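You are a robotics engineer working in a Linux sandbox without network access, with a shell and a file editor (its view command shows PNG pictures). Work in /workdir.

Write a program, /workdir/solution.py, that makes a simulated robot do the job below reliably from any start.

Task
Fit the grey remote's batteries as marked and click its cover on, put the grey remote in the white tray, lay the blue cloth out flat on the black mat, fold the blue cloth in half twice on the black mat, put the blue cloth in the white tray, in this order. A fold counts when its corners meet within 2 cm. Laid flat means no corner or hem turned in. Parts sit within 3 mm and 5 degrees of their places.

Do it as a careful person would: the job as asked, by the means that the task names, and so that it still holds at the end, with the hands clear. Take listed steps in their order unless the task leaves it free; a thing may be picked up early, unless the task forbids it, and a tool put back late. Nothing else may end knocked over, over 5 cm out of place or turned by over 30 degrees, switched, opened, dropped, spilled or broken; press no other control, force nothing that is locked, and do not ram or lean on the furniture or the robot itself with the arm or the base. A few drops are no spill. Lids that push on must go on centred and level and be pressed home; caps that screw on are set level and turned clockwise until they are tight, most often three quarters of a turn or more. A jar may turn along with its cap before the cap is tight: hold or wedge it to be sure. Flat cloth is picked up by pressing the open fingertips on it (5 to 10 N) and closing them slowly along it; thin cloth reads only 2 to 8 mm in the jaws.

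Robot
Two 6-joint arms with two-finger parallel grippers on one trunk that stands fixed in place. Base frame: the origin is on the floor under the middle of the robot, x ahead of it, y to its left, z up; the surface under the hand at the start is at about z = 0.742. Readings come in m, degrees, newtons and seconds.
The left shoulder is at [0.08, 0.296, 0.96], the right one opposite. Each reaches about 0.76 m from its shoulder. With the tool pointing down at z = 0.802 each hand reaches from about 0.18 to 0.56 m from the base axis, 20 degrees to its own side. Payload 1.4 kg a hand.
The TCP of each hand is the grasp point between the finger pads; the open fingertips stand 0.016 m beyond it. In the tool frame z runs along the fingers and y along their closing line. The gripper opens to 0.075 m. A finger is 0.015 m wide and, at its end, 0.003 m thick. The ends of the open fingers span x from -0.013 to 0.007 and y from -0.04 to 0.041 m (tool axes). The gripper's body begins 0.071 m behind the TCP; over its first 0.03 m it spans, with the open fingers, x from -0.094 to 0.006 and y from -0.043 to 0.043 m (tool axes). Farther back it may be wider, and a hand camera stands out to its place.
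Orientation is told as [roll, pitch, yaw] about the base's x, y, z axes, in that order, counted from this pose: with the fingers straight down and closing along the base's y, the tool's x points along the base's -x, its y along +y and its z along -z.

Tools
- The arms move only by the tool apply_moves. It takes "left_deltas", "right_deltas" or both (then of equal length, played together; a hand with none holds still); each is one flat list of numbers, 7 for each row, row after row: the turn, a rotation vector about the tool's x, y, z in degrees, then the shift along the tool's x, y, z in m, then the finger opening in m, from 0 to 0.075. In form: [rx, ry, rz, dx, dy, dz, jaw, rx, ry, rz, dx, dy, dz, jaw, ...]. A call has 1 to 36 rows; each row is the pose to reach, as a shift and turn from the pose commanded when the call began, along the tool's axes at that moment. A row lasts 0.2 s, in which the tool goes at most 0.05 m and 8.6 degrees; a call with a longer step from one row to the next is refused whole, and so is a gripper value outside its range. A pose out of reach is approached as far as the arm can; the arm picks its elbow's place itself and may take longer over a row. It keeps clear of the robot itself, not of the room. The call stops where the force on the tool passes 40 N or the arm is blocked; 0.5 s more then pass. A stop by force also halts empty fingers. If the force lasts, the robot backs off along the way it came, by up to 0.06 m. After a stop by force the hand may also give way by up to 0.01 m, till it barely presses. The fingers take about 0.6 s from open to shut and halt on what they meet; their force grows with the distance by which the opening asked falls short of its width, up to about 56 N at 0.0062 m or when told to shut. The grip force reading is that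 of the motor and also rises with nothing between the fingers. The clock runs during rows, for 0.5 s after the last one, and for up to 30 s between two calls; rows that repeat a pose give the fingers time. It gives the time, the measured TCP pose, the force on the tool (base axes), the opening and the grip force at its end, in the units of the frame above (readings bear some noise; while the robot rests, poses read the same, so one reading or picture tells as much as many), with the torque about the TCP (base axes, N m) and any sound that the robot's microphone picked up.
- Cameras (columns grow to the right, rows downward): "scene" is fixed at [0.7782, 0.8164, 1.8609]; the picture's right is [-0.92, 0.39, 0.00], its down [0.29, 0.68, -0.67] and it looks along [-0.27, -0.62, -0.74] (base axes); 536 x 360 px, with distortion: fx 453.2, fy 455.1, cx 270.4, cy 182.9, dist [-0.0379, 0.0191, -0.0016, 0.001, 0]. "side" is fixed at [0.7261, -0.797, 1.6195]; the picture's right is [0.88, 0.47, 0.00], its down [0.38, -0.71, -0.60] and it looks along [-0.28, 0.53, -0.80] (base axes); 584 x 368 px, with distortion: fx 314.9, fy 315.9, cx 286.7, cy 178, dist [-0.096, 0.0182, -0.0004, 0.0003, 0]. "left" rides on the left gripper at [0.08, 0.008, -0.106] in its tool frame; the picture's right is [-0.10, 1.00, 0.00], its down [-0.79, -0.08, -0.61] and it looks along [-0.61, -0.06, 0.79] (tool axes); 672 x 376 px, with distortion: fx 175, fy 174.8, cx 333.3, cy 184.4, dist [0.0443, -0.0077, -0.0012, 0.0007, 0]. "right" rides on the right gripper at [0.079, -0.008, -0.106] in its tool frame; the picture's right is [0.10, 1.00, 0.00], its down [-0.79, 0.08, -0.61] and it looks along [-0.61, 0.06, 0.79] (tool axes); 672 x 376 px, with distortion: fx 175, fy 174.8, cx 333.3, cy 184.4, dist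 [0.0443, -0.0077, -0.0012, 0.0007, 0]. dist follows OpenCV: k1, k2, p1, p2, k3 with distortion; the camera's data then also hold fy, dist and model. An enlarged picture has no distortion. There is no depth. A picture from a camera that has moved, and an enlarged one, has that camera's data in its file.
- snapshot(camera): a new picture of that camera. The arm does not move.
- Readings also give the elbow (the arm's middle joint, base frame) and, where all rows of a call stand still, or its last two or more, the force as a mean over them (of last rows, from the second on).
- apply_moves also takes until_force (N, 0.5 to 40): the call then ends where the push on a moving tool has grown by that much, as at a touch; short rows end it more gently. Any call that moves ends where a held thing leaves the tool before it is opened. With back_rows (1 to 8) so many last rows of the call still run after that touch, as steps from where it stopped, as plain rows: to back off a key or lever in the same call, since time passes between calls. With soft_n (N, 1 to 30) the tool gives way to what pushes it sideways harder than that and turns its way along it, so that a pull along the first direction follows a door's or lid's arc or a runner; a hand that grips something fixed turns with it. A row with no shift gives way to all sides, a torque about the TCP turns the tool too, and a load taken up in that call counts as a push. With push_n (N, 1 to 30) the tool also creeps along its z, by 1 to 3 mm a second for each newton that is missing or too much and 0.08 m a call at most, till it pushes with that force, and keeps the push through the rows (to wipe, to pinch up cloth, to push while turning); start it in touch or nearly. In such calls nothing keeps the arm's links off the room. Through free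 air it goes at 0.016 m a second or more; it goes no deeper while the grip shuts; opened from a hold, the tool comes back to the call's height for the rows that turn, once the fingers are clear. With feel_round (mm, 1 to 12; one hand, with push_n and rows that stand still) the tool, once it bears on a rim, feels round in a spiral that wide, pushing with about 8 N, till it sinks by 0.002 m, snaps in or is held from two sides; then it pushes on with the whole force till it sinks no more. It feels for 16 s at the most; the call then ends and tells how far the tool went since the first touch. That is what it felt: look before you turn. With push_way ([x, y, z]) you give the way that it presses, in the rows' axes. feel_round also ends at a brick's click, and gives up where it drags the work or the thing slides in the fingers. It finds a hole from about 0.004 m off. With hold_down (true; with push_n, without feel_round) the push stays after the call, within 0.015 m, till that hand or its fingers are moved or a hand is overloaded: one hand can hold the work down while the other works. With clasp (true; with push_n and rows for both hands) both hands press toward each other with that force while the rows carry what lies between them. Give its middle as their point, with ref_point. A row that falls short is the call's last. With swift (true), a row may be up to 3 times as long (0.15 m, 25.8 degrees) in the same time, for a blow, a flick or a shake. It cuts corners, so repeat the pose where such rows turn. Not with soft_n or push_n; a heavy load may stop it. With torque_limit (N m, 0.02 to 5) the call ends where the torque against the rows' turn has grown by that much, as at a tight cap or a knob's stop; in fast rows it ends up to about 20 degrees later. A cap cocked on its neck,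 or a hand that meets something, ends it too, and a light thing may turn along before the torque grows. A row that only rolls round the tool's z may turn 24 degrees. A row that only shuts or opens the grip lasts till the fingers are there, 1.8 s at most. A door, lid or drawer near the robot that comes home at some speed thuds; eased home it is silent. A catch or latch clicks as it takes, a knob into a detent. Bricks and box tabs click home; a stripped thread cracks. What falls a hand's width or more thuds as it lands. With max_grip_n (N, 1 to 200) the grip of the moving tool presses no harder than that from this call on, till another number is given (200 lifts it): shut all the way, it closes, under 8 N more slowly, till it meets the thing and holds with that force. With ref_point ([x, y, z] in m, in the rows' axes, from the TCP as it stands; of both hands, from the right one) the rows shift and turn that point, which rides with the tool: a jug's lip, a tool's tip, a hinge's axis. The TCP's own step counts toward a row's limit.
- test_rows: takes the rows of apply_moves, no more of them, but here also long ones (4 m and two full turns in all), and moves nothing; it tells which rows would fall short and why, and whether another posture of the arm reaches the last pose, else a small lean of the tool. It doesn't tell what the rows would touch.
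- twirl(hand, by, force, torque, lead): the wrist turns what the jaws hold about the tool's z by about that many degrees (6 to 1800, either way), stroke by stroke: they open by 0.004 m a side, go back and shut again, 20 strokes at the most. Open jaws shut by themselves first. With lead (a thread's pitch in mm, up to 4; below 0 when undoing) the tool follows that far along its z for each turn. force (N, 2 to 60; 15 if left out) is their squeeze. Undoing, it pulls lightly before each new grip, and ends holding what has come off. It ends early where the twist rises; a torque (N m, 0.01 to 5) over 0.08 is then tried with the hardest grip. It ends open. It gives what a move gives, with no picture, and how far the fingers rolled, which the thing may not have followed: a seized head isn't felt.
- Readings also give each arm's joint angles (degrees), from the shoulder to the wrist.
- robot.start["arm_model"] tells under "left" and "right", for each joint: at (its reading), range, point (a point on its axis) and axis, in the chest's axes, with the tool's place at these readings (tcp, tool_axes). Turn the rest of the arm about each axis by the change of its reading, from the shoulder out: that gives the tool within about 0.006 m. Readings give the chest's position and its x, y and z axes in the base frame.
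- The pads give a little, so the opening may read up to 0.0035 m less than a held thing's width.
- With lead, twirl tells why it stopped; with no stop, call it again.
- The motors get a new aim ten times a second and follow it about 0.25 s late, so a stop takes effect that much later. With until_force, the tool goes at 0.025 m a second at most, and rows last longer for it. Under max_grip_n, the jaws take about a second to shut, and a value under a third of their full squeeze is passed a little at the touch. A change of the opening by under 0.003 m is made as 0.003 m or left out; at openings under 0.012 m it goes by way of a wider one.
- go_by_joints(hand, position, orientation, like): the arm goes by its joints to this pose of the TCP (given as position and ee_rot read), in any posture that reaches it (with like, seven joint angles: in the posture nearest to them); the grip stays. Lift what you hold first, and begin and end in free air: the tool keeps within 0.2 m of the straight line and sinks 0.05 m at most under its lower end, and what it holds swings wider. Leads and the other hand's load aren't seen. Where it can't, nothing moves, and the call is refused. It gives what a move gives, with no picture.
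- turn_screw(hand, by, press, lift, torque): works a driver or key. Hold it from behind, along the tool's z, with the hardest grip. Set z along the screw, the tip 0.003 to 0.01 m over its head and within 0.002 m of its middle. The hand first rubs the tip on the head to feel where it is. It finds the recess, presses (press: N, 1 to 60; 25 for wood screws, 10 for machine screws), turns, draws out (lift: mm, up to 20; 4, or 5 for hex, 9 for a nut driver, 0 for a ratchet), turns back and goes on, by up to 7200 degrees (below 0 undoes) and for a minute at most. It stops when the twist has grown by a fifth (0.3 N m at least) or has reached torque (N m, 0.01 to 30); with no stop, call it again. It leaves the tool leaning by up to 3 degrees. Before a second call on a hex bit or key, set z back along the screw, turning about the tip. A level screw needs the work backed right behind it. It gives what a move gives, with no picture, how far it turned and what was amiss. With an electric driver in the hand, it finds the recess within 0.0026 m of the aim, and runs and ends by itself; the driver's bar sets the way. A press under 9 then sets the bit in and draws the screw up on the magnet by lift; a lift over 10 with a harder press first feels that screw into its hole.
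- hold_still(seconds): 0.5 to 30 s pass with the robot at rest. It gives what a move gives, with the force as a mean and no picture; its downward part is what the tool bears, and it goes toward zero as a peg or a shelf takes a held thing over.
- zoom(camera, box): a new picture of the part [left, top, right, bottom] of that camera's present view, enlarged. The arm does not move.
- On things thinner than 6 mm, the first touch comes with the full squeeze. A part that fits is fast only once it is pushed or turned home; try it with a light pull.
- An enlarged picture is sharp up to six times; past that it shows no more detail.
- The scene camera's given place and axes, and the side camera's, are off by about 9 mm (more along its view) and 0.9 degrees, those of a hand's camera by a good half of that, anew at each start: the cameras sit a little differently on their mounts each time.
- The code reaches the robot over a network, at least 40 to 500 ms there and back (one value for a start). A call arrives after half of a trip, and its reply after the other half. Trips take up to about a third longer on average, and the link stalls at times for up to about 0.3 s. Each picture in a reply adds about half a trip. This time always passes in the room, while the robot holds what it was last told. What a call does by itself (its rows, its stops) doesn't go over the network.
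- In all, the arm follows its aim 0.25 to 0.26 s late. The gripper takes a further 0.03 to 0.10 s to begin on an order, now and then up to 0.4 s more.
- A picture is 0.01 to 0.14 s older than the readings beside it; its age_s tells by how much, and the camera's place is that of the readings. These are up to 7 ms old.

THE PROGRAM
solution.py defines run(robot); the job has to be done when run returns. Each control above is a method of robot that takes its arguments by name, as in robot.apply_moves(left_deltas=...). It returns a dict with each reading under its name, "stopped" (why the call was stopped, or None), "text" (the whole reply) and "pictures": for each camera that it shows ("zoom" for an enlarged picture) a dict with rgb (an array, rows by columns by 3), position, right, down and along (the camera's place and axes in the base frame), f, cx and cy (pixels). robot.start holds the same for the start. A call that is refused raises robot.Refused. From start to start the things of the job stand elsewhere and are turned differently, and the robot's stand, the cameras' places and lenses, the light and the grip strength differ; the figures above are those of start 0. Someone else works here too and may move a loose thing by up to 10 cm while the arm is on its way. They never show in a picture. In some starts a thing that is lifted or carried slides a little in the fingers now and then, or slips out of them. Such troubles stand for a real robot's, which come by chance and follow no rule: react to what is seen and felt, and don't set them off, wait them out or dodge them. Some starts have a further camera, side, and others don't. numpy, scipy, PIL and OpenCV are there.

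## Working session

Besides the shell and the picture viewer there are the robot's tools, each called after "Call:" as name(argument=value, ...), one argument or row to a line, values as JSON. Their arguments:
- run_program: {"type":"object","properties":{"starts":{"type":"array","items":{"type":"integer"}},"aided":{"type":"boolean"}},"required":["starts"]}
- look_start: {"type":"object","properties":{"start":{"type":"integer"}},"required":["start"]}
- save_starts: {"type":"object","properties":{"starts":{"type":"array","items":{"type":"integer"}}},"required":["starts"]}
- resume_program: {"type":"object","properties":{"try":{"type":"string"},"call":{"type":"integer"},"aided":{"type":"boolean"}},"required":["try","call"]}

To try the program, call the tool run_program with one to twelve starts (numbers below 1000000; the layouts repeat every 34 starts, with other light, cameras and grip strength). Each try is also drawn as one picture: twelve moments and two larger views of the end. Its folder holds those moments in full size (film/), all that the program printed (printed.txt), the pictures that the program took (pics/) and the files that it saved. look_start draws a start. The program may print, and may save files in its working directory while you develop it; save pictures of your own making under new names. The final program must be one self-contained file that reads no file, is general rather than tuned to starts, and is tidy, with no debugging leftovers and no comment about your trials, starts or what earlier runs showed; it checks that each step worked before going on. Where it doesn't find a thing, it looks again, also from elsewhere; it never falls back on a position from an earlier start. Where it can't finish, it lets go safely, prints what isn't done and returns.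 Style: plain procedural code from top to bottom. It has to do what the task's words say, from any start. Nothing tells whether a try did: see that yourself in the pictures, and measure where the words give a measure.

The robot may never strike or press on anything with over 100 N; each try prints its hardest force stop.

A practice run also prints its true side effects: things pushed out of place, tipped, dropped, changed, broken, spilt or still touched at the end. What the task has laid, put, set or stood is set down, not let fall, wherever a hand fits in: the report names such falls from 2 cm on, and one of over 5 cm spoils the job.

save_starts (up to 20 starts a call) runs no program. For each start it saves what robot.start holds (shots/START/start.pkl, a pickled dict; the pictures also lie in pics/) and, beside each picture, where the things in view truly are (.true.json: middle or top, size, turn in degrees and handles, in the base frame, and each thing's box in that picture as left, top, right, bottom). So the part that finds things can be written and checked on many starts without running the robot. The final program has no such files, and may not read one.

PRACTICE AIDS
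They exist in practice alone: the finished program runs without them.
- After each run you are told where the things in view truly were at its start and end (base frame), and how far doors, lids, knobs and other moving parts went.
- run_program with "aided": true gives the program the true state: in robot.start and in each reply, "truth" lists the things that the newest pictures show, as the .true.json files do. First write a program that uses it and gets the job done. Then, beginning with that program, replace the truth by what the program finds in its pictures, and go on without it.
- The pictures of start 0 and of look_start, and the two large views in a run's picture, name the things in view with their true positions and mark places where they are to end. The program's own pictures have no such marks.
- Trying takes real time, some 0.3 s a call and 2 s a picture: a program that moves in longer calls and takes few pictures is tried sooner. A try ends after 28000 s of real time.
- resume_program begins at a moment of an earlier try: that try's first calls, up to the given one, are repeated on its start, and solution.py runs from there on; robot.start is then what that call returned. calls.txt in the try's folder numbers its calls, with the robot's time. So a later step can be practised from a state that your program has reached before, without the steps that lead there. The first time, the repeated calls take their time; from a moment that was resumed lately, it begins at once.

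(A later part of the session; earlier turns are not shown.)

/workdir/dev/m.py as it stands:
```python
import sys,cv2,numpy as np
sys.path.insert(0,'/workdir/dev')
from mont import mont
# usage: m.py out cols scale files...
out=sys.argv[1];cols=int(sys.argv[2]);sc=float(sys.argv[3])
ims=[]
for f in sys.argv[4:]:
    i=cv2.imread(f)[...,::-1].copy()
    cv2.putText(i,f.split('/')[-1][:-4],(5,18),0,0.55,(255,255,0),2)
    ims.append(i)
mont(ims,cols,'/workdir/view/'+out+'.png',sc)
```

```bash
cd /workdir; cat src/10_arm.py src/20_motion.py
```

```text
"""Fit the remote's batteries and cover, then spread, fold and stow the cloth.

Poses are 4 x 4 matrices in the base frame, lengths are metres and angles degrees.
"""
from types import SimpleNamespace

import cv2
import numpy as np
from scipy.ndimage import map_coordinates
from scipy.optimize import least_squares
from scipy.spatial.transform import Rotation

HANDS = ("left", "right")
SIDE = {"left": 1, "right": -1}
OTHER = {"left": "right", "right": "left"}
X, Y, Z = np.eye(3)

MAT_Z = 0.742
TABLE_Z = 0.740
MAT_SIZE = 0.42
TIP = 0.016  # the fingertips stand this far beyond the TCP
OPEN = 0.075

S = SimpleNamespace()  # what is known about the robot and the room during one run


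class Failed(Exception):
    """A step cannot be done as planned."""


# ---------------------------------------------------------------- geometry

def unit(v):
    return np.asarray(v, float) / (np.linalg.norm(v, axis=-1, keepdims=True) + 1e-12)


def wrap(angle, period=360):
    return (angle + period / 2) % period - period / 2


def heading(v):
    return np.degrees(np.arctan2(v[1], v[0]))


def way(angle):
    return np.array([np.cos(np.radians(angle)), np.sin(np.radians(angle)), 0.0])


def at_height(point, z):
    return np.array([point[0], point[1], z])


def shift(*offset):
    pose = np.eye(4)
    pose[:3, 3] = np.ravel(offset)
    return pose


def turn(axis, angle):
    """Rotation about the x (0), y (1) or z (2) axis."""
    c, s = np.cos(np.radians(angle)), np.sin(np.radians(angle))
    i, j = (axis + 1) % 3, (axis + 2) % 3
    pose = np.eye(4)
    pose[i, i], pose[i, j], pose[j, i], pose[j, j] = c, -s, s, c
    return pose


def twist(vector):
    pose = np.eye(4)
    pose[:3, :3] = cv2.Rodrigues(np.radians(np.asarray(vector, float)))[0]
    return pose


def twist_of(pose):
    return Rotation.from_matrix(pose[:3, :3]).as_rotvec(degrees=True)


def nudge(step):
    """Pose from three shifts in mm and a rotation vector in degrees."""
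    return shift(np.asarray(step[:3]) / 1000) @ twist(step[3:6])


def inv(pose):
    return np.linalg.inv(pose)


def carry(pose, points):
    return np.asarray(points) @ pose[:3, :3].T + pose[:3, 3]


def place(pose):
    return pose[:3, 3].copy()


def yaw_of(pose):
    return heading(pose[:3, 0])


def moved_to(pose, point):
    return shift(point - place(pose)) @ pose


def between(a, b, part):
    turned = a @ twist(twist_of(inv(a) @ b) * part)
    return moved_to(turned, place(a) + (place(b) - place(a)) * part)


def tool(point, yaw=0.0, lean=0.0, towards=None):
    """Tool pose with the fingers down, their tips swung by `lean` in the direction `towards`."""
    axis = np.cross(way(yaw if towards is None else towards), Z)
    return shift(point) @ twist(axis * lean) @ turn(2, yaw) @ turn(1, 180)


def by_tips(pose):
    """The TCP pose that puts the fingertips where `pose` is."""
    return pose @ shift(0, 0, -TIP)


# ---------------------------------------------------------------- kinematics

SHOULDER = {hand: np.array([0.06, 0.3 * SIDE[hand], 0.96]) for hand in HANDS}
UPPER_ARM, FOREARM, WRIST, HAND = 0.264, (-0.06, 0.245), 0.074, np.array([0.044, 0, 0.1663])
JOINT_LOW = np.array([-148, -88, 18, -88, 2, -118.0])
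JOINT_HIGH = np.array([173, 118, 175, 88, 178, 118.0])
LINK_MASS = (1.2, 0.9, 0.45, 0.4, 0.7)
FLEX = np.array([0, 0.04, 0, 0.33, 0.85, 0.15])  # degrees per N m of load
PLAY = np.array([0.14, 0.03, 0.02, 0.04, 0.07, 0.05])  # backlash between motor and link
STIFFNESS = np.array([80, 80, 80, 10, 10, 10.0])  # N m per radian
FRICTION = np.array([[-0.3, -1.4, -1.1, -0.65, -0.5, -0.5], [0.3, 1.25, 0.85, 0.65, 0.5, 0.5]])


def chain(hand, q):
    """Tool pose, and each joint's point and axis, at the joint angles q."""
    side = SIDE[hand]
    a = shift(SHOULDER[hand]) @ turn(2, -side * q[0])
    b = a @ shift(0.02, 0, 0) @ turn(1, q[1])
    c = b @ shift(0, 0, UPPER_ARM) @ turn(1, q[2])
    d = c @ shift(FOREARM[0], 0, FOREARM[1]) @ turn(1, q[3])
    e = d @ shift(0, 0, WRIST) @ turn(0, -side * q[4])
    pose = e @ turn(1, q[5]) @ turn(0, side * 90) @ shift(HAND)
    points = np.array([link[:3, 3] for link in (a, b, c, d, e, e)])
    axes = np.array([-side * Z, b[:3, 1], b[:3, 1], b[:3, 1], -side * d[:3, 0], e[:3, 1]])
    return pose, points, axes


def forward(hand, q):
    return chain(hand, q)[0]


def inverse(hand, pose):
    """Joint angles for a tool pose, NaN where it is too far away."""
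    side = SIDE[hand]
    wrist = carry(pose, -HAND) - SHOULDER[hand]
    azimuth = heading(wrist)
    local = turn(2, -azimuth) @ pose
    pitch = np.arctan2(local[0, 2], local[2, 2]) % (2 * np.pi)
    q5 = np.degrees(np.arccos(np.clip(-side * local[1, 2], -1, 1)))
    x = np.hypot(wrist[0], wrist[1]) - 0.02 - WRIST * np.sin(pitch)
    z = wrist[2] - WRIST * np.cos(pitch)
    lower = np.hypot(*FOREARM)
    cosine = (x * x + z * z - UPPER_ARM ** 2 - lower ** 2) / (2 * UPPER_ARM * lower)
    if abs(cosine) > 1:
        return np.full(6, np.nan)
    bend = np.arccos(cosine)
    q2 = np.degrees(np.arctan2(x, z) - np.arctan2(lower * np.sin(bend), UPPER_ARM + lower * cosine))
    q3 = np.degrees(bend + np.arctan2(-FOREARM[0], FOREARM[1]))
    pitch = np.degrees(pitch)
    rest = (turn(1, pitch) @ turn(0, -side * q5)).T @ local @ turn(0, -side * 90)
    return np.array([-side * azimuth, q2, q3, pitch - q2 - q3, q5, np.degrees(np.arctan2(rest[0, 2], rest[0, 0]))])


def weight_torque(hand, q):
    pose, points, axes = chain(hand, q)
    centres = [(points[1] + points[2]) / 2, (points[2] + points[3]) / 2, (points[3] + points[4]) / 2,
               points[4] + 0.015 * pose[:3, 2], points[4] + pose[:3, :3] @ [0.005, 0, 0.07]]
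    torque = np.zeros(6)
    for link, (centre, mass) in enumerate(zip(centres, LINK_MASS)):
        arm = centre - points[:link + 2]
        torque[:link + 2] += 9.81 * mass * (axes[:link + 2, 1] * arm[:, 0] - axes[:link + 2, 0] * arm[:, 1])
    return torque


def footing(hand, errors):
    """How the arm's mount is truly displaced. errors: 6 joint offsets, 6 of the mount, 6 of the camera."""
    return shift(SHOULDER[hand]) @ nudge(errors[6:12]) @ shift(-SHOULDER[hand])


def true_pose(hand, q, errors=None):
    errors = S.errors[hand] if errors is None else errors
    return footing(hand, errors) @ forward(hand, q + errors[:6] + FLEX * weight_torque(hand, q))


def joints_for(hand, pose):
    """The joint readings at which the tool truly stands at `pose`."""
    errors = S.errors[hand]
    q = inverse(hand, inv(footing(hand, errors)) @ pose)
    return q - errors[:6] - FLEX * weight_torque(hand, q)


def room(hand, pose):
    """Degrees left to the nearest joint limit at a pose; negative if it is out of reach."""
    q = joints_for(hand, pose)
    return -99.0 if np.isnan(q).any() else float(min((q - JOINT_LOW).min(), (JOINT_HIGH - q).min()))


# ---------------------------------------------------------------- motion

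def read_pose(hand):
    pose = shift(S.reading[hand + "_position"])
    pose[:3, :3] = Rotation.from_euler("xyz", S.reading[hand + "_ee_rot"], degrees=True).as_matrix()
    return pose @ turn(1, 180)


def note_joints(hand, pose):
    """Keep the motor angles, and the link angles that trail them by the backlash."""
    q = inverse(hand, pose)
    S.motor[hand] = np.delete(S.reading[hand + "_joint angles"], 2) if np.isnan(q).any() or q[2] < 22 else q
    S.link[hand] = np.clip(S.link.get(hand, S.motor[hand]), S.motor[hand] - PLAY, S.motor[hand] + PLAY)


def note(reply):
    S.reading = reply
    S.heard += [line for line in reply["text"].lower().splitlines() if "sound" in line or "heard" in line]
    for hand in HANDS:
        note_joints(hand, read_pose(hand))
    return reply


def now(hand):
    return true_pose(hand, S.link[hand])


def aim(hand):
    return true_pose(hand, S.goal[hand])


def gap(hand):
    return S.reading[hand + "_finger_gap"]


def rest(seconds):
    note(S.robot.hold_still(seconds=seconds))


def line(hand, poses, step=0.03):
    """Joint angles along straight lines from the present aim through the poses."""
    path, start = [], aim(hand)
    for pose in poses:
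        count = int(np.ceil(max(np.linalg.norm(place(pose) - place(start)) / step,
                                np.linalg.norm(twist_of(inv(start) @ pose)) / 7, 1e-6)))
        path += [between(start, pose, k / count) for k in range(1, count + 1)]
        start = pose
    return track(hand, path)


def track(hand, poses):
    if min(room(hand, pose) for pose in poses) < 1:
        raise Failed(f"the {hand} hand cannot reach {np.round(place(poses[-1]), 3)}")
    return [joints_for(hand, pose) for pose in poses]


def with_friction(hand, path):
    """Commands that lead each joint by its friction, on the side to which it is going."""
    commands, last = [], S.link[hand]
    lead = np.clip(S.command[hand] - last, *S.friction[hand])
    for q in path:
        going = np.abs(q - last) > 0.06
        lead = np.where(going, np.where(q > last, S.friction[hand][1], S.friction[hand][0]), lead)
        last = np.where(going, q, last)
        commands.append(np.clip(last + lead, JOINT_LOW, JOINT_HIGH - 0.5))
    return commands


def play(commands, jaws=None, **options):
    """Send rows of joint commands, for one hand or both; False if the call was stopped."""
    count = max(len(rows) for rows in commands.values())
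    rows = {hand: [] for hand in commands}
    last = {hand: S.command[hand] for hand in commands}
    for k in range(count):
        goal = {hand: path[min(k, len(path) - 1)] for hand, path in commands.items()}
        steps = [inv(forward(hand, last[hand])) @ forward(hand, goal[hand]) for hand in commands]
        parts = int(max(max(np.linalg.norm(place(s)) / 0.045, np.linalg.norm(twist_of(s)) / 8) for s in steps)) + 1
        for hand in commands:
            jaw = (jaws or {}).get(hand, S.jaw[hand])
            jaw = jaw[min(k, len(jaw) - 1)] if np.ndim(jaw) else jaw
            rows[hand] += [(last[hand] + (goal[hand] - last[hand]) * n / parts, jaw) for n in range(1, parts + 1)]
        last = goal
    for first in range(0, len(rows[hand]), 36):
        deltas = {}
        for hand in commands:
            back = inv(forward(hand, S.command[hand]))
            steps = [(back @ forward(hand, q), jaw) for q, jaw in rows[hand][first:first + 36]]
            deltas[hand + "_deltas"] = [float(v) for step, jaw in steps for v in (*twist_of(step), *place(step), jaw)]
        reply = note(S.robot.apply_moves(**deltas, **options))
        short = bool(reply["stopped"]) or "short" in reply["text"]
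        for hand in commands:
            S.command[hand], S.jaw[hand] = rows[hand][first:first + 36][-1]
            if short or "push_n" in options:
                S.command[hand], S.goal[hand] = S.motor[hand].copy(), S.link[hand].copy()
                S.unsure.add(hand)
        if short:
            return False
    return True


def follow(paths, jaws=None, pause=0, **options):
    """Move along joint paths, then stand for `pause` rows."""
    commands = {hand: with_friction(hand, path) for hand, path in paths.items()}
    for hand, path in paths.items():
        S.goal[hand] = path[-1]
    return play({hand: rows + rows[-1:] * pause for hand, rows in commands.items()}, jaws, **options)


def go(hand, *poses, jaw=None, step=0.03, pause=0, **options):
    return follow({hand: line(hand, poses, step)}, None if jaw is None else {hand: jaw}, pause, **options)


def grip(hand, jaw, pause=0, **options):
    return play({hand: [S.command[hand]] * (1 + pause)}, {hand: jaw}, **options)


def bearing(hand, q, force):
    """The joint commands under which the soft arm, standing at q, presses its fingertips on with `force`."""
    pose, points, axes = chain(hand, q)
    give = np.degrees(np.cross(axes, carry(pose, [0, 0, TIP]) - points) @ force / STIFFNESS)
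    friction = np.where(give > 0, *S.friction[hand][::-1]) * np.minimum(np.abs(give), 1) * [1, 1, 1, 0, 0, 0]
    return q + give + friction


def resync(hand):
    """After a stop or a push the commanded pose is not known; in free air, set it anew."""
    if hand in S.unsure:
        pose = forward(hand, S.command[hand])
        angles = Rotation.from_matrix((pose @ turn(1, 180))[:3, :3]).as_euler("xyz", degrees=True)
        try:
            note(S.robot.go_by_joints(hand=hand, position=place(pose).tolist(), orientation=angles.tolist()))
            S.unsure.discard(hand)
        except S.robot.Refused:
            pass


def swing(hand, pose):
    """Joint angles from the present aim to a pose, evenly in every joint."""
    start, end = S.goal[hand], track(hand, [pose])[0]
    count = int(max(np.linalg.norm(place(pose) - place(aim(hand))) / 0.04, np.abs(end - start).max() / 7.5)) + 1
    return [start + (end - start) * k / count for k in range(1, count + 1)]


def travel(hand, pose, jaw=None, pause=0):
    """Swing to a pose through free air."""
    resync(hand)
    if not follow({hand: swing(hand, pose)}, None if jaw is None else {hand: jaw}, pause):
        raise Failed(f"the {hand} arm was stopped on its way")


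def settle(hand, pose, within=0.001, tries=6):
    """Bring the tool exactly to a nearby pose, learning each joint's friction on the way."""
    target = track(hand, [pose])[0]
    for _ in range(tries):
        off = inv(pose) @ now(hand)
        if np.linalg.norm(place(off)) < within and np.linalg.norm(twist_of(off)) < 1:
            return True
        before = S.link[hand]
        if not follow({hand: [target]}, pause=3):
            return False
        for joint in np.flatnonzero(np.abs(target - before) > 0.06):
            side = int(target[joint] > before[joint])
            lag = S.command[hand][joint] - S.link[hand][joint]
            S.friction[hand][side, joint] = np.clip(lag, FRICTION[side, joint] - 1, FRICTION[side, joint] + 1)
    return False


def begin(robot):
    S.__dict__.clear()
    S.robot, S.heard, S.unsure = robot, [], set(HANDS)
    S.motor, S.link, S.lens, S.mount, S.fixed, S.tint = {}, {}, {}, {}, {}, {}
    S.errors = {hand: ERROR_MEAN.copy() for hand in HANDS}
    S.friction = {hand: FRICTION.copy() for hand in HANDS}
    note(robot.start)
    S.jaw = {hand: min(gap(hand), OPEN) for hand in HANDS}
    S.goal = {hand: S.link[hand].copy() for hand in HANDS}
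    S.command = {hand: S.motor[hand].copy() for hand in HANDS}
    for name, picture in robot.start["pictures"].items():
        S.lens[name], S.tint[name] = lens_of(picture), np.ones(3, np.float32)
        if name in HANDS:
            S.mount[name] = inv(read_pose(name)) @ given_pose(picture)
        else:
            S.fixed[name] = given_pose(picture)
```

```bash
cd /workdir; cat src/30_camera.py dev/dbg.py
```

```text
# ---------------------------------------------------------------- cameras

def lens_of(picture):
    matrix = np.array([[picture["f"], 0, picture["cx"]], [0, picture.get("fy") or picture["f"], picture["cy"]], [0, 0, 1]])
    distortion = np.zeros(5) if picture.get("dist") is None else np.array(picture["dist"], float)
    return SimpleNamespace(matrix=matrix, distortion=distortion, size=np.array(picture["rgb"].shape[1::-1]))


def given_pose(picture):
    u, _, v = np.linalg.svd(np.column_stack([picture["right"], picture["down"], picture["along"]]))
    pose = shift(picture["position"])
    pose[:3, :3] = u @ v
    return pose


def mount(hand, errors=None):
    """The camera's true pose in the tool frame."""
    errors = S.errors[hand] if errors is None else errors
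    return shift(errors[12:15] / 1000) @ twist(errors[15:18]) @ S.mount[hand]


def camera(name):
    """A view without a picture: where a camera now stands, and its lens."""
    pose = now(name) @ mount(name) if name in HANDS else S.fixed[name]
    return SimpleNamespace(name=name, pose=pose, lens=S.lens[name])


def view_of(name, picture):
    if name in HANDS:
        note_joints(name, given_pose(picture) @ inv(S.mount[name]))
    view = camera(name)
    view.rgb, view.lens = picture["rgb"], lens_of(picture)
    view.arms = {hand: (S.link[hand].copy(), gap(hand)) for hand in HANDS}
    return view


def look(name):
    return view_of(name, S.robot.snapshot(camera=name)["pictures"][name])


def look_closely(name, points):
    """An enlarged picture that holds the given points, as far as the camera sees them."""
    view = camera(name)
    pixels = project(view, points)
    pixels = np.clip(pixels[np.isfinite(pixels[:, 0])], 0, view.lens.size)
    if not len(pixels):
        return look(name)
    low, high = pixels.min(0), pixels.max(0)
    half = view.lens.size / 2 * np.clip(((high - low + 2) / view.lens.size).max(), 1 / 6, 1)
    if half[0] > view.lens.size[0] / 2.4:
        return look(name)
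    middle = np.clip((low + high) / 2, half, view.lens.size - half)
    box = [int(round(v)) for v in (*(middle - half), *(middle + half))]
    return view_of(name, S.robot.zoom(camera=name, box=box)["pictures"]["zoom"])


def pixels_of(lens, local):
    """Pixels of points given in the camera's own axes; NaN far outside its field."""
    depth = np.where(local[..., 2] > 0.35 * np.linalg.norm(local, axis=-1), local[..., 2], np.nan)
    x, y = local[..., 0] / depth, local[..., 1] / depth
    k1, k2, p1, p2, k3 = lens.distortion
    r2 = x * x + y * y
    scale = 1 + r2 * (k1 + r2 * (k2 + r2 * k3))
    x, y = x * scale + 2 * p1 * x * y + p2 * (r2 + 2 * x * x), y * scale + p1 * (r2 + 2 * y * y) + 2 * p2 * x * y
    return np.stack([lens.matrix[0, 0] * x + lens.matrix[0, 2], lens.matrix[1, 1] * y + lens.matrix[1, 2]], -1)


def project(view, points):
    return pixels_of(view.lens, carry(inv(view.pose), points))


def rays(view, pixels):
    flat = cv2.undistortPoints(np.asarray(pixels, float).reshape(-1, 1, 2), view.lens.matrix, view.lens.distortion)[:, 0]
    return unit(np.column_stack([flat, np.ones(len(flat))]) @ view.pose[:3, :3].T)


def on_plane(view, pixels, z):
    along = rays(view, pixels)
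    return place(view.pose) + along * ((z - view.pose[2, 3]) / along[:, 2:])


def sample(image, pixels):
    """Image values at pixels; NaN outside the picture."""
    pixels = np.nan_to_num(pixels, nan=-9.0)
    return map_coordinates(image, [pixels[..., 1], pixels[..., 0]], order=1, cval=np.nan, output=np.float32)


def box_corners(xs, ys, zs):
    return np.array([(x, y, z) for x in xs for y in ys for z in zs], float)


def gripper_hulls(opening):
    """Convex pieces, in the tool frame, that enclose the fingers and the gripper's body."""
    fingers = [np.vstack([box_corners((-0.009, 0.008), (side * (opening / 2 - 0.001), side * (opening / 2 + 0.005)), [TIP + 0.001]),
                          box_corners((-0.075, 0.01), (side * (opening / 2 - 0.002), side * (opening / 2 + 0.04)), [-0.06])])
               for side in (-1, 1)]
    return fingers + [box_corners((-0.096, 0.008), (-0.05, 0.05), (-0.05, -0.2))]


def hidden_by_arms(view):
    """Mask of the pixels that the grippers and arms may cover."""
    mask = np.zeros(view.rgb.shape[:2], np.uint8)
    for hand, (q, opening) in view.arms.items():
        pose = true_pose(hand, q)
        hulls = [carry(pose, hull) for hull in gripper_hulls(opening)]
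        if hand != view.name:
            ball = box_corners(*[(-0.035, 0.035)] * 3)
            joints = chain(hand, q)[1]
            hulls += [np.vstack([ball + a, ball + b]) for a, b in zip(joints[:4], joints[1:5])]
            hulls.append(carry(pose, box_corners((0, 0.1), (-0.02, 0.02), (-0.09, -0.14))))
        for hull in hulls:
            mixed = (hull[:, None, None] + (hull[None, :, None] - hull[:, None, None]) * np.linspace(0, 0.5, 5)[:, None])
            pixels = project(view, mixed.reshape(-1, 3))
            pixels = pixels[np.isfinite(pixels[:, 0])]
            if len(pixels) > 2:
                cv2.fillConvexPoly(mask, cv2.convexHull(np.round(pixels).astype(np.int32)), 1)
    return mask > 0


def shades(view, blur=0.8):
    """Brightness and colour shares of a picture, NaN where the robot hides the room."""
    rgb = cv2.GaussianBlur(view.rgb.astype(np.float32), (0, 0), blur) / S.tint[view.name] + 2
    rgb[hidden_by_arms(view)] = np.nan
    red, green, blue = np.moveaxis(rgb / rgb.sum(2, keepdims=True), 2, 0)
    greenness = green - (red + blue) / 2
    return SimpleNamespace(light=rgb.mean(2), green=greenness, blue=blue - red - 0.35 * greenness, red=red - green)


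def outline(size_x, size_y, count, margin=0.03):
    """Points along the edges of a centred rectangle, and the outward direction at each."""
    along = np.linspace(margin - 0.5, 0.5 - margin, count)
    points, outward = [], []
    for direction in (X, Y, -X, -Y):
        points.append((direction / 2 + np.outer(along, np.cross(Z, direction))) * [size_x, size_y, 0])
        outward.append(np.tile(direction, (count, 1)))
    return np.vstack(points), np.vstack(outward)


def find_edges(view, image, pose, points, outward, reach):
    """Where the image rises most steeply across each model edge, within `reach` pixels."""
    middle = project(view, carry(pose, points))
    along = unit(project(view, carry(pose, points + 0.001 * np.cross(Z, outward))) - middle)
    normal = along[:, ::-1] * [1, -1]
    normal *= np.sign(((project(view, carry(pose, points + 0.001 * outward)) - middle) * normal).sum(1))[:, None]
    offsets = np.arange(-reach - 2, reach + 2.1, 0.5)
    profile = sample(image, middle[:, None] + offsets[:, None] * normal[:, None])
    slope = np.nan_to_num(profile[:, 4:] - profile[:, :-4])
    best = slope.argmax(1)
    near = np.abs(np.arange(slope.shape[1]) - best[:, None]) < 5
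    weight = np.clip(slope - 0.6 * slope.max(1, keepdims=True), 0, None) * near
    offset = (weight * offsets[2:-2]).sum(1) / (weight.sum(1) + 1e-9)
    strength = np.where((best > 0) & (best < slope.shape[1] - 1), slope.max(1), 0)
    return middle + offset[:, None] * normal, normal, strength


def edge_misses(view, pose, points, found, normal):
    return np.nan_to_num(((project(view, carry(pose, points)) - found) * normal).sum(1))


# ---------------------------------------------------------------- calibration on the mat

ERROR_MEAN = np.r_[0, 0, 0.2, -1, 0, 0, -4, 0, -0.5, 0, -0.85, 0, np.zeros(6)]
ERROR_SPREAD = np.r_[0.4, 0.4, 0.4, 2.2, 2.2, 2.2, 20, 20, 4, 0.3, 0.4, 1, 4, 4, 4, 0.3, 0.3, 0.3]
MAT_EDGE, MAT_OUT = outline(MAT_SIZE, MAT_SIZE, 60)


def mat_contrast(view, green, pose, band=0.014):
    """How well a mat at `pose` shows as a colourless square within the green top."""
    outer = sample(green, project(view, carry(pose, MAT_EDGE + band * MAT_OUT)))
    inner = sample(green, project(view, carry(pose, MAT_EDGE - band * MAT_OUT)))
    return np.nansum(np.clip(outer, 0, 0.07) - np.clip(inner, 0, 0.07))


def mat_edges(view, seen, pose, reach):
    image = seen.green if reach > 4 else np.log(seen.light)
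    found, normal, strength = find_edges(view, image, pose, MAT_EDGE, MAT_OUT, reach)
    good = (strength > 0) & (sample(seen.green, found + 3 * normal) > 0.045) & (np.abs(sample(seen.green, found - 3 * normal)) < 0.035)
    return MAT_EDGE[good], found[good], normal[good]


def learn_tint(view):
    """The mat is grey, so its colour in a picture is the camera's colour cast."""
    pixels = project(view, carry(S.mat, MAT_EDGE * 0.9))
    colour = np.array([np.nanmedian(sample(view.rgb[..., k], pixels)) for k in range(3)], np.float32)
    S.tint[view.name] = colour / colour.mean()


def pose_from_mat(view, reaches=(10, 5, 2.5, 2.5)):
    """The camera pose at which the mat's edges fit the picture, and how firmly they fix it; None if they don't."""
    seen, step = shades(view), np.zeros(6)
    trial = SimpleNamespace(lens=view.lens, pose=view.pose)

    def misses(step):
        trial.pose = view.pose @ nudge(step)
        return np.r_[edge_misses(trial, S.mat, *edges), step / [50, 50, 50, 10, 10, 10]]

    for reach in reaches:
        trial.pose = view.pose @ nudge(step)
        edges = mat_edges(trial, seen, S.mat, reach)
        if len(edges[0]) < 50:
            return None
        fit = least_squares(misses, step, loss="cauchy", f_scale=reach / 8)
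        step = fit.x
    if np.median(np.abs(fit.fun)) > 0.3:
        return None
    spread = np.linalg.inv(fit.jac.T @ fit.jac) * 0.3 ** 2 + np.diag([0.3, 0.3, 0.3, 0.06, 0.06, 0.06]) ** 2
    return view.pose @ nudge(step), np.linalg.cholesky(np.linalg.inv(spread)).T


def find_mat(views):
    """Search the table for the mat in the fixed cameras' pictures, then correct their poses by it."""
    cell = 0.005
    xs, ys = np.arange(0, 1.0, cell), np.arange(-0.7, 0.7, cell)
    grid = np.stack([*np.meshgrid(xs, ys), np.full((len(ys), len(xs)), MAT_Z)], -1)
    green = sum(np.nan_to_num(np.clip(sample(shades(view).green, project(view, grid)), 0, 0.07) - 0.035) for view in views)
    best = (-np.inf, None)
    for yaw in range(-45, 45, 3):
        kernel = np.zeros((131, 131), np.float32)
        for size, value in ((MAT_SIZE + 0.05, 1), (MAT_SIZE, -1), (MAT_SIZE - 0.05, -0.15)):
            corners = cv2.boxPoints(((65, 65), (size / cell, size / cell), yaw))
            cv2.fillConvexPoly(kernel, np.round(corners).astype(np.int32), value)
        _, score, _, (i, j) = cv2.minMaxLoc(cv2.filter2D(green, -1, kernel, borderType=cv2.BORDER_CONSTANT))
        if score > best[0]:
            best = (score, shift(xs[i], ys[j], MAT_Z) @ turn(2, yaw))
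    S.mat = best[1]
    for reach in (10, 5):
        edges = [(view, mat_edges(view, shades(view), S.mat, reach)) for view in views]
        fit = least_squares(lambda v: np.concatenate([v / 99] + [edge_misses(view, S.mat @ nudge([*v[:2], 0, 0, 0, v[2]]), *found)
                                                               for view, found in edges]), np.zeros(3), loss="soft_l1", f_scale=3)
        S.mat = S.mat @ nudge([*fit.x[:2], 0, 0, 0, fit.x[2]])
    fits = {view.name: pose_from_mat(view) for view in views}
    for view in views:
        learn_tint(view)
    S.fixed.update({name: fit[0] for name, fit in fits.items() if fit})
    return any(fits.values())


def park(hand, jaw=None):
    travel(hand, tool([0.27, 0.42 * SIDE[hand], 1.0], 10 * SIDE[hand], 10), jaw)


def calibration_poses(hand):
    """Poses of very unlike attitudes, each placed so that the hand's camera sees much of the mat."""
    side, edge = SIDE[hand], carry(S.mat, MAT_EDGE[::4])
    towards = heading(place(S.mat) - SHOULDER[hand])
    spots = box_corners(np.arange(0.3, 0.56, 0.06), side * np.arange(-0.12, 0.25, 0.06), (0.89, 0.94, 1.0))

    def edges_in_view(pose):
        trial = SimpleNamespace(lens=S.lens[hand], pose=pose @ mount(hand))
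        pixels = project(trial, edge) / trial.lens.size
        inside = (np.abs(pixels - 0.5) < 0.47).all(1) & ((pixels[:, 1] < 0.42) | (np.abs(pixels[:, 0] - 0.5) > 0.24))
        return np.sqrt(inside.reshape(4, -1).sum(1)).sum()

    for twisted, lean, sideways in ((0, 10, 0), (-45, 20, 15), (-90, -15, -15), (-40, -25, 0),
                                    (0, -20, -25), (45, -15, 20), (90, 0, -10), (20, 25, 0)):
        attitude = turn(2, towards + side * twisted) @ turn(0, side * sideways) @ tool([0, 0, 0], 0, lean)
        poses = [pose for pose in (shift(spot) @ attitude for spot in spots) if room(hand, pose) > 6]
        if poses:
            yield max(poses, key=edges_in_view)


def calibrate(hand):
    """Fit the arm's joint offsets and its mount and camera errors to several views of the mat."""
    sightings = []

    def misses(errors):
        parts = [(errors - ERROR_MEAN) / ERROR_SPREAD]
        for q, pose, weight in sightings:
            off = inv(pose) @ true_pose(hand, q, errors) @ mount(hand, errors)
            parts.append(weight @ np.r_[place(off) * 1000, twist_of(off)])
        return np.concatenate(parts)

    for pose in list(calibration_poses(hand)):
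        travel(hand, pose, pause=3)
        view = look(hand)
        if not sightings:
            green, q, start = shades(view, 2).green, S.link[hand], view.pose
            guesses = [true_pose(hand, q + np.r_[0, 0, 0, offset]) @ mount(hand) for offset in box_corners(*[range(-6, 7, 2)] * 3)]
            view.pose = max(guesses, key=lambda guess: mat_contrast(SimpleNamespace(lens=view.lens, pose=guess), green, S.mat))
        fit = pose_from_mat(view)
        if fit:
            view.pose = fit[0]
            learn_tint(view)
            sightings.append((S.link[hand].copy(), *fit))
            S.errors[hand] = least_squares(misses, S.errors[hand], loss="soft_l1", f_scale=2, x_scale=ERROR_SPREAD, max_nfev=12).x
    DBG('calib', hand, len(sightings), np.round(S.errors[hand], 2), np.round(np.abs(misses(S.errors[hand])[18:]).reshape(-1, 6).max(1), 1))
    if len(sightings) < 3:
        raise Failed(f"the {hand} camera could not be calibrated on the mat")


def get_bearings():
    for hand in HANDS:
        resync(hand)
    follow({hand: swing(hand, tool([0.27, 0.42 * SIDE[hand], 1.0], 10 * SIDE[hand], 10)) for hand in HANDS}, pause=2)
    if not find_mat([look(name) for name in S.fixed]):
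        raise Failed("the black mat was not found")
    for hand in ("right", "left"):
        calibrate(hand)
        park(hand)


# ---- development helpers
import pickle, time, os, sys, traceback
np.set_printoptions(precision=4,suppress=True,linewidth=170)
T0=time.time()
def DBG(*a):
    with open('log.txt','a') as f: print('[%5.0f|%4.0f]'%(S.reading['t'],time.time()-T0),*a,file=f)
def save_state(name):
    pickle.dump({k:v for k,v in S.__dict__.items() if k not in('robot',)},open(name+'.pkl','wb'))
    DBG('STATE',name,'call',S.robot.calls)
class Spy:
    def __init__(s,robot,calls=0): s.r=robot;s.calls=calls;s.start=robot.start;s.Refused=robot.Refused;s.last=robot.start;s.truth={}; s.keep(robot.start)
    def keep(s,r):
        for n in {t['name'] for t in r.get('truth',[])}: s.truth[n]=[t for t in r['truth'] if t['name']==n]
    def __getattr__(s,n):
        def f(**k):
            s.calls+=1;r=getattr(s.r,n)(**k);s.last=r;s.keep(r)
            if n not in('snapshot','zoom','test_rows'):
                ex=[l for l in r['text'].split('\n') if not l.startswith(('t:','left_','right_','chest','left joints','right joints'))]
                if ex: DBG('   >> call',s.calls,ex)
            return r
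        return f
def load_state(robot,path,calls):
    S.__dict__.update(pickle.load(open(path,'rb')));S.robot=Spy(robot,calls)
def truth(name): return S.robot.truth.get(name)
def show(h,tag=''):
    a,n=aim(h),now(h);r=S.reading
    DBG(tag,h,'p',place(n),'err',np.round((place(n)-place(a))*1000,1),np.round(twist_of(n@inv(a)),1),'F',r[h+'_contact_force'],'gap',gap(h),r[h+'_finger_force'],'q',np.round(S.motor[h]))
def keep(view,name):
    pickle.dump(view,open(name+'.view','wb'));cv2.imwrite(name+'.png',view.rgb[...,::-1]);return view
def guard(f):
    def run(robot):
        try: f(robot)
        except Exception: DBG(traceback.format_exc())
    return run
def W(p):
    m=truth('black mat')[0]['top']; return carry(S.mat@turn(2,wrap(-yaw_of(S.mat),90)+yaw_of(S.mat))@shift(-np.array(m)),p)
def tcorners(): return W(np.array(truth('blue cloth')[0]['own_corners']))
def tcloth(tag=''):
    c=truth('blue cloth')[0];DBG(tag,'cloth',np.round(tcorners(),3).tolist(),'open',c['lies_open'],'top',c['top_z'])
def shot(name,cam,centre,half=0.22):
    v=look_closely(cam,np.array(centre)+box_corners(*[(-half*.7,half*.7)]*3));return keep(v,name)
```

```bash
cd /workdir; cat dev/c0.py; cat dev/e7.py; cat dev/b.sh dev/v.sh dev/off.py
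```

```text
CLOTH = 0.31
CELL = 0.002

def table_grid(centre, half, cell, z):
    steps = np.arange(-half, half, cell)
    return np.stack([*np.meshgrid(centre[0] + steps, centre[1] + steps), np.full((len(steps),) * 2, z)], -1)

def watch_pose(hand):
    point = np.array([0.29, np.clip(S.mat[1, 3] + 0.2 * SIDE[hand], -0.4, 0.4), 1.03])
    return reach_pose(hand, point, heading(place(S.mat) - point) * 0.7, 15)

def stand_back(hands=HANDS):
    for hand in hands:
        resync(hand)
    follow({hand: swing(hand, watch_pose(hand)) for hand in hands}, {hand: OPEN for hand in hands}, pause=2)

def survey(centre, half=0.3, tag=None):
    grid = table_grid(centre, half, CELL, MAT_Z + 0.002)
    rim = centre + box_corners((-half * 0.85, half * 0.85), (-half * 0.85, half * 0.85), (0,))
    views = [look_closely(name, rim) if name in S.fixed else look(name) for name in S.lens]
    if tag:
        pickle.dump((views, centre, half, tcorners() if truth('blue cloth') else None), open(tag + '.sv', 'wb'))
    cloth = footprint(views, grid)
    if tag: draw_survey(cloth, views, grid, tag)
    return cloth

def footprint(views, grid):
    maps = np.array([sample(shades(view, 0.6).blue, project(view, grid)) for view in views])
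    least = np.where(np.isnan(maps), 1, maps).min(0) * (np.isfinite(maps).sum(0) > 0)
    count, labels, stats, _ = cv2.connectedComponentsWithStats((least > 0.075).astype(np.uint8))
    mask = labels == 1 + stats[1:, 4].argmax()
    contour = max(cv2.findContours(mask.astype(np.uint8), cv2.RETR_EXTERNAL, cv2.CHAIN_APPROX_NONE)[0], key=len)[::-1, 0]
    rim = grid[contour[:, 1], contour[:, 0]]
    rim = (np.roll(rim, 1, 0) + 2 * rim + np.roll(rim, -1, 0)) / 4
    length = np.r_[0, np.cumsum(np.linalg.norm(np.diff(np.vstack([rim, rim[:1]]), axis=0), axis=1))]
    rim = np.column_stack([np.interp(np.arange(0, length[-1], CELL), length[:-1], rim[:, k], period=length[-1]) for k in range(3)])
    loose = (np.nan_to_num(maps).max(0) > 0.075) & ~mask
    return SimpleNamespace(mask=mask, rim=rim, grid=grid, loose=loose, area=mask.sum() * CELL ** 2 / CLOTH ** 2, middle=grid[mask].mean(0), tips=vertices(rim, grid, loose))

def vertices(rim, grid, loose):
    ahead, behind = unit(np.roll(rim, -10, 0) - rim), unit(np.roll(rim, 10, 0) - rim)
    bend = 180 - np.degrees(np.arctan2(np.cross(ahead, behind)[:, 2], (ahead * behind).sum(1))) % 360
    found = []
    for k in np.flatnonzero(bend > 25):
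        if bend[k] < np.take(bend, range(k - 10, k + 11), mode="wrap").max() or any(abs(k - v.index) < 5 for v in found):
            continue
        near, far = np.take(rim, [k + 4, k - 4], 0, mode="wrap"), np.take(rim, [k + 16, k - 16], 0, mode="wrap")
        sides = unit(far - near)
        angle = np.degrees(np.arccos(np.clip(sides[0] @ sides[1], -1, 1)))
        along = np.linalg.lstsq(np.column_stack([sides[0], -sides[1]]), near[1] - near[0], rcond=None)[0]
        apex = near[0] + along[0] * sides[0]
        raised = loose[np.linalg.norm(grid - rim[k], axis=-1) < 0.025].mean()
        found.append(SimpleNamespace(apex=apex, index=k, point=rim[k], inward=unit(ahead[k] + behind[k]), angle=angle, blunt=np.linalg.norm(apex - rim[k]), raised=raised))
    return found

def draw_survey(cloth, views, grid, tag):
    tops = [np.nan_to_num(np.stack([sample(v.rgb[..., k].astype(np.float32), project(v, grid)) for k in (2, 1, 0)], -1)).astype(np.uint8) for v in views]
    im = cv2.resize(tops[[v.name for v in views].index('scene')], None, fx=1.5, fy=1.5)
    px = lambda p: tuple(np.round((p[:2] - grid[0, 0, :2]) / CELL * 1.5).astype(int).tolist())
    for p in cloth.rim[::2]: cv2.circle(im, px(p), 0, (255, 255, 255), -1)
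    if truth('blue cloth'):
        for p in tcorners(): cv2.circle(im, px(p), 4, (0, 0, 255), 1)
    for k, v in enumerate(cloth.tips): cv2.circle(im, px(v.point), 2, (0, 255, 255), -1)
    im = np.ascontiguousarray(im.transpose(1, 0, 2)[::-1, ::-1])
    for k, v in enumerate(cloth.tips):
        x, y = px(v.point - 0.02 * v.inward); cv2.putText(im, str(k), (im.shape[1] - y - 4, im.shape[0] - x + 4), 0, 0.45, (0, 255, 255), 1)
    cv2.putText(im, '%.2f' % cloth.area, (5, im.shape[0] - 8), 0, 0.6, (255, 255, 255), 1)
    cv2.imwrite(tag + '.png', im)
    cv2.imwrite('v' + tag + '.png', np.hstack([t.transpose(1, 0, 2)[::-1, ::-1] for t in tops]))
    DBG(tag, 'area %.2f' % cloth.area, [(k, np.round(v.point[:2], 3).tolist(), round(v.angle), round(float(v.blunt) * 1000, 1), round(float(v.raised), 2)) for k, v in enumerate(cloth.tips)])

def reach_pose(hand, point, yaw=None, lean=0.0):
    azimuth = heading(point - SHOULDER[hand])
    yaw = azimuth + (0 if yaw is None else np.clip(wrap(yaw - azimuth), -100, 100))
    for coarse in np.arange(lean, 105, 6):
        if room(hand, by_tips(tool(point, yaw, coarse, azimuth))) > 6:
            poses = (by_tips(tool(point, yaw, fine, azimuth)) for fine in np.arange(max(coarse - 5, lean), coarse + 0.1))
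            return next(pose for pose in poses if room(hand, pose) > 6)
    raise Failed(f"the {hand} hand cannot reach {np.round(point, 3)}")

def tips(hand): return carry(aim(hand), [0, 0, TIP])
def hand_yaw(hand):
    pose = aim(hand)
    axis = np.cross(pose[:3, 2], -Z)
    upright = twist(unit(axis) * np.degrees(np.arccos(np.clip(-pose[2, 2], -1, 1)))) @ pose
    return heading(-upright[:3, 0])

def lead(routes, step=0.025, pause=0, jaws=None, **options):
    """Lead the fingertips of one hand or both through (point, yaw) stations, in step with each other."""
    last = {hand: (tips(hand), hand_yaw(hand)) for hand in routes}
    paths = {hand: [] for hand in routes}
    for stations in zip(*routes.values()):
        goal = {hand: (point, last[hand][1] if yaw is None else yaw) for hand, (point, yaw) in zip(routes, stations)}
        count = int(max(np.linalg.norm(goal[hand][0] - last[hand][0]) for hand in routes) / step) + 1
        for hand in routes:
            (a, yaw_a), (b, yaw_b) = last[hand], goal[hand]
            azimuth = heading(a - SHOULDER[hand])
            turned = wrap(yaw_b - azimuth) - wrap(yaw_a - azimuth)
            paths[hand] += [joints_for(hand, reach_pose(hand, a + (b - a) * k / count, yaw_a + turned * k / count)) for k in range(1, count + 1)]
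        last = goal
    return follow(paths, jaws, pause, **options)

def pinch_pose(hand, point, yaw, weight=0.3):
    best = None
    azimuth = heading(point - SHOULDER[hand])
    for trial in azimuth + np.arange(-100, 101, 10):
        for lean in range(0, 42, 3):
            pose = by_tips(tool(point, trial, lean))
            if room(hand, pose) > 5 and joints_for(hand, pose)[2] > 35:
                cost = lean + weight * abs(wrap(trial - yaw))
                if best is None or cost < best[0]: best = (cost, pose)
                break
    if best is None: raise Failed('no pinch pose')
    return best[1]

MARKS = []
def peek(hand, tag):
    if not tag: return
    v = look_closely(hand, carry(now(hand), box_corners((-0.035, 0.025), (-0.04, 0.04), (TIP,)))); keep(v, tag)
    im = v.rgb[..., ::-1].copy()
    for p in project(v, carry(now(hand), box_corners((0,), (-gap(hand) / 2, gap(hand) / 2), (TIP,)))): cv2.circle(im, tuple(np.round(p).astype(int).tolist()), 3, (0, 255, 255), -1)
    for p in np.nan_to_num(project(v, np.array(MARKS))) if MARKS else []: cv2.circle(im, tuple(np.round(p).astype(int).tolist()), 3, (0, 0, 255), -1)
    cv2.imwrite(tag + '.png', im)

def pinch(hand, pose, opening=0.05, push=7, tag=None, lift=0.015):
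    point = carry(pose, [0, 0, TIP]); yaw = heading(np.cross(pose[:3, 1], Z)); log = []
    off = lambda t: log.append((t, np.round((carry(now(hand), [0, 0, TIP]) - point) * 1000).tolist(), gap(hand), S.reading[hand + '_finger_force']))
    travel(hand, reach_pose(hand, point + 0.06 * Z, yaw), opening)
    go(hand, shift(0, 0, 0.006) @ pose, step=0.015, pause=1)
    go(hand, shift(0, 0, -0.003) @ pose, step=0.005, pause=1); off('touch'); peek(hand, tag and tag + 'a')
    play({hand: [S.command[hand]] * 3}, push_n=push)
    for _ in range(3):
        steps = [*np.arange(gap(hand) - 0.006, 0.008, -0.006), 0]
        if play({hand: [S.command[hand]] * len(steps)}, {hand: steps}, push_n=push, max_grip_n=200): break
    off('closed')
    grip(hand, 0, max_grip_n=45); off('firm'); peek(hand, tag and tag + 'b')
    lead({hand: [(tips(hand) + lift * Z, None)]}); resync(hand); off('lifted'); peek(hand, tag and tag + 'c')
    DBG('PINCH', hand, opening, log)
    return gap(hand)

def pinch_vertex(hand, v, yaw, inset=0.02, **k):
    return pinch(hand, pinch_pose(hand, at_height(v.point + inset * v.inward, MAT_Z + 0.002), yaw), **k)

def pair(x, z, half, y=None, yaws=(None, None)):
    y = S.mat[1, 3] if y is None else y
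    return {hand: (np.array([x, y + SIDE[hand] * half, z]), yaw) for hand, yaw in zip(HANDS, yaws)}

def lead_pair(*stations, **options):
    return lead({hand: [station[hand] for station in stations] for hand in HANDS}, **options)

def span(): return np.linalg.norm(carry(now('left'), [0, 0, TIP]) - carry(now('right'), [0, 0, TIP]))

def near(c,p): return min(c.tips,key=lambda v:np.linalg.norm(v.point[:2]-p))

def corner_spot(v, yaw, opening):
    hems = [way(heading(v.inward) + turn_) for turn_ in (-45, 45)]
    return at_height(v.apex + sum(hem * max(0.003 + opening / 2 * abs(hem @ way(yaw + 90)), 0.01) for hem in hems), MAT_Z + 0.002)

def pinch_corner(hand, v, yaw, opening=0.05, **k):
    MARKS[:] = [v.apex]
    pose = pinch_pose(hand, corner_spot(v, yaw, opening), yaw, 1.0)
    yaw = heading(np.cross(pose[:3, 1], Z))
    return pinch(hand, pinch_pose(hand, corner_spot(v, yaw, opening), yaw, 3.0), opening, **k)

def corner_near(hand, guess, outward, tag=None):
    grid = table_grid(guess, 0.06, 0.001, MAT_Z + 0.002)
    view = look(hand)
    if tag: keep(view, tag)
    points = grid[sample(shades(view).blue, project(view, grid)) > 0.12]
    return points[np.argsort(points @ outward)[-5:]].mean(0)

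def let_go(hands, jaw=0.035):
    play({h: [S.command[h]] * 3 for h in hands}, {h: jaw for h in hands})
    lead({h: [(tips(h) + 0.08 * Z, None)] for h in hands})

def get_corner(hand, v, yaw, **k):
    for opening in (0.05, 0.06, 0.07):
        if pinch_corner(hand, v, yaw, opening, **k) > 0.001: return True
        lead({hand: [(tips(hand) + 0.05 * Z, None)]}, jaws={hand: 0.075}, pause=2)
        v.apex = corner_near(hand, v.apex, -v.inward)
    raise Failed('no grip')

def raw(hand, rows, **options):
    deltas = [float(v) for step, jaw in rows for v in (*twist_of(step), *place(step), jaw)]
    reply = note(S.robot.apply_moves(**{hand + "_deltas": deltas}, **options))
    S.jaw[hand], S.command[hand], S.goal[hand] = rows[-1][1], S.motor[hand].copy(), S.link[hand].copy()
    S.unsure.add(hand)
    return not reply["stopped"]

def scoop(hand, edge, inward, opening=0.05, tilt=4, outside=0.008, pin=1.0, push=7, tag=None, lift=0.012):
    """Outer finger on the mat beyond the edge, inner finger on the cloth."""
    azimuth = heading(edge - SHOULDER[hand])
    yaw = min((heading(inward) + 90, heading(inward) - 90), key=lambda a: abs(wrap(a - azimuth)))
    outer = at_height(edge - outside * inward, MAT_Z)
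    for lean in range(0, 42, 3):
        pose = by_tips(shift(outer) @ twist(np.cross(inward, Z) * tilt) @ tool(inward * opening / 2, yaw, lean))
        if room(hand, pose) > 5 and joints_for(hand, pose)[2] > 35: break
    point = carry(pose, [0, 0, TIP]); log = []
    off = lambda t: log.append((t, np.round((carry(now(hand), [0, 0, TIP]) - point) * 1000).tolist(), gap(hand), S.reading[hand + '_finger_force']))
    travel(hand, reach_pose(hand, point + 0.06 * Z, yaw), opening)
    go(hand, shift(0, 0, 0.01) @ pose, step=0.015, pause=1)
    go(hand, shift(0, 0, -0.002) @ pose, step=0.005, pause=1); off('touch'); peek(hand, tag and tag + 'a')
    play({hand: [S.command[hand]] * 3}, push_n=push); off('push')
    local = pose[:3, :3].T @ inward
    for _ in range(3):
        start = gap(hand)
        if raw(hand, [(shift(local * pin * (start - jaw) / 2), jaw) for jaw in (*np.arange(start - 0.005, 0.008, -0.005), 0)], push_n=push, max_grip_n=50): break
    off('closed'); peek(hand, tag and tag + 'b')
    lead({hand: [(tips(hand) + lift * Z, None)]}); resync(hand); off('lifted')
    DBG('SCOOP', hand, opening, tilt, pin, 'lean', lean, log)
    return pose

def spatula(hand, edge, inward, opening=0.025, tilt=45, depth=0.03, push=1.5, tag=None):
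    azimuth = heading(edge - SHOULDER[hand])
    yaw = min((heading(inward) + 90, heading(inward) - 90), key=lambda a: abs(wrap(a - azimuth)))
    def at(along, up=0.0, jaw=opening):
        return by_tips(shift(at_height(edge + along * inward, MAT_Z + up)) @ twist(np.cross(inward, Z) * tilt) @ tool(inward * (jaw / 2 + 0.003), yaw))
    log = []
    off = lambda t, p: log.append((t, np.round((place(now(hand)) - place(p)) * 1000, 1).tolist(), gap(hand), S.reading[hand + '_finger_force'], S.reading[hand + '_contact_force']))
    travel(hand, at(-0.015, 0.05), opening)
    go(hand, at(-0.015, 0.006), step=0.015, pause=1); go(hand, at(-0.015, 0), step=0.004)
    play({hand: [bearing(hand, S.goal[hand], -push * Z)] * 2}); off('touch', at(-0.015)); peek(hand, tag and tag + 'a')
    path = line(hand, [at(depth)], 0.006); S.goal[hand] = path[-1]
    play({hand: [c + bearing(hand, q, push * (0.7 * inward - Z)) - q for c, q in zip(with_friction(hand, path), path)]}); off('slid', at(depth)); peek(hand, tag and tag + 'b')
    jaws = [*np.arange(opening - 0.005, 0.004, -0.005), 0]
    follow({hand: [joints_for(hand, at(depth, 0, j)) for j in jaws]}, {hand: jaws}, max_grip_n=50); off('closed', at(depth, 0, 0))
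    go(hand, at(depth, 0.05, 0), pause=1); off('lifted', at(depth, .05, 0)); peek(hand, tag and tag + 'c')
    DBG('SPAT', hand, opening, tilt, log)
    return at
@guard
def run(robot):
    load_state(robot,'/workdir/runs/020_start1/half.pkl',244); look('scene')
    m=place(S.mat);c=survey(m);tcloth()
    F,N=near(c,[.7,-.3]),near(c,[.2,-.3]);e=(F.apex+N.apex)/2
    F,N=near(c,[.7,.3]),near(c,[.2,.3]);s=(F.apex+N.apex)/2
    for h,p,d,t,tilt in(('left',s,-Y,'p',45),('right',e,Y,'q',30)):
        at=spatula(h,p,d,tag=t,tilt=tilt);tcloth()
        go(h,at(.02,.003,0));grip(h,.02);go(h,at(-.02,.005),at(-.02,.06));stand_back([h]);shot(t+'d','scene',c.middle,.2);tcloth()
#!/bin/bash
cd /workdir; cat "$@" > solution.py; python3 -m py_compile solution.py
#!/bin/bash
# v.sh glob cols scale : log + montage of last run(s)
cd /workdir; date; N=$(ls -d runs/*|tail -1|cut -c1-8); for R in $(ls -d $N*); do echo $R; cat $R/log.txt | cut -c1-${W:-220} | tail -${T:-60}; done
if [ -n "$1" ]; then python3 dev/m.py a ${2:-3} ${3:-0.8} $(ls $N*/$1.png | grep -v film.png); fi
import sys,glob,pickle,os
os.chdir('/workdir')
def load(*pats):
    g={}
    src=''.join(open(f).read() for p in pats for f in sorted(glob.glob(p)))
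    exec(compile(src,'all','exec'),g); g['DBG']=print
    return g
```

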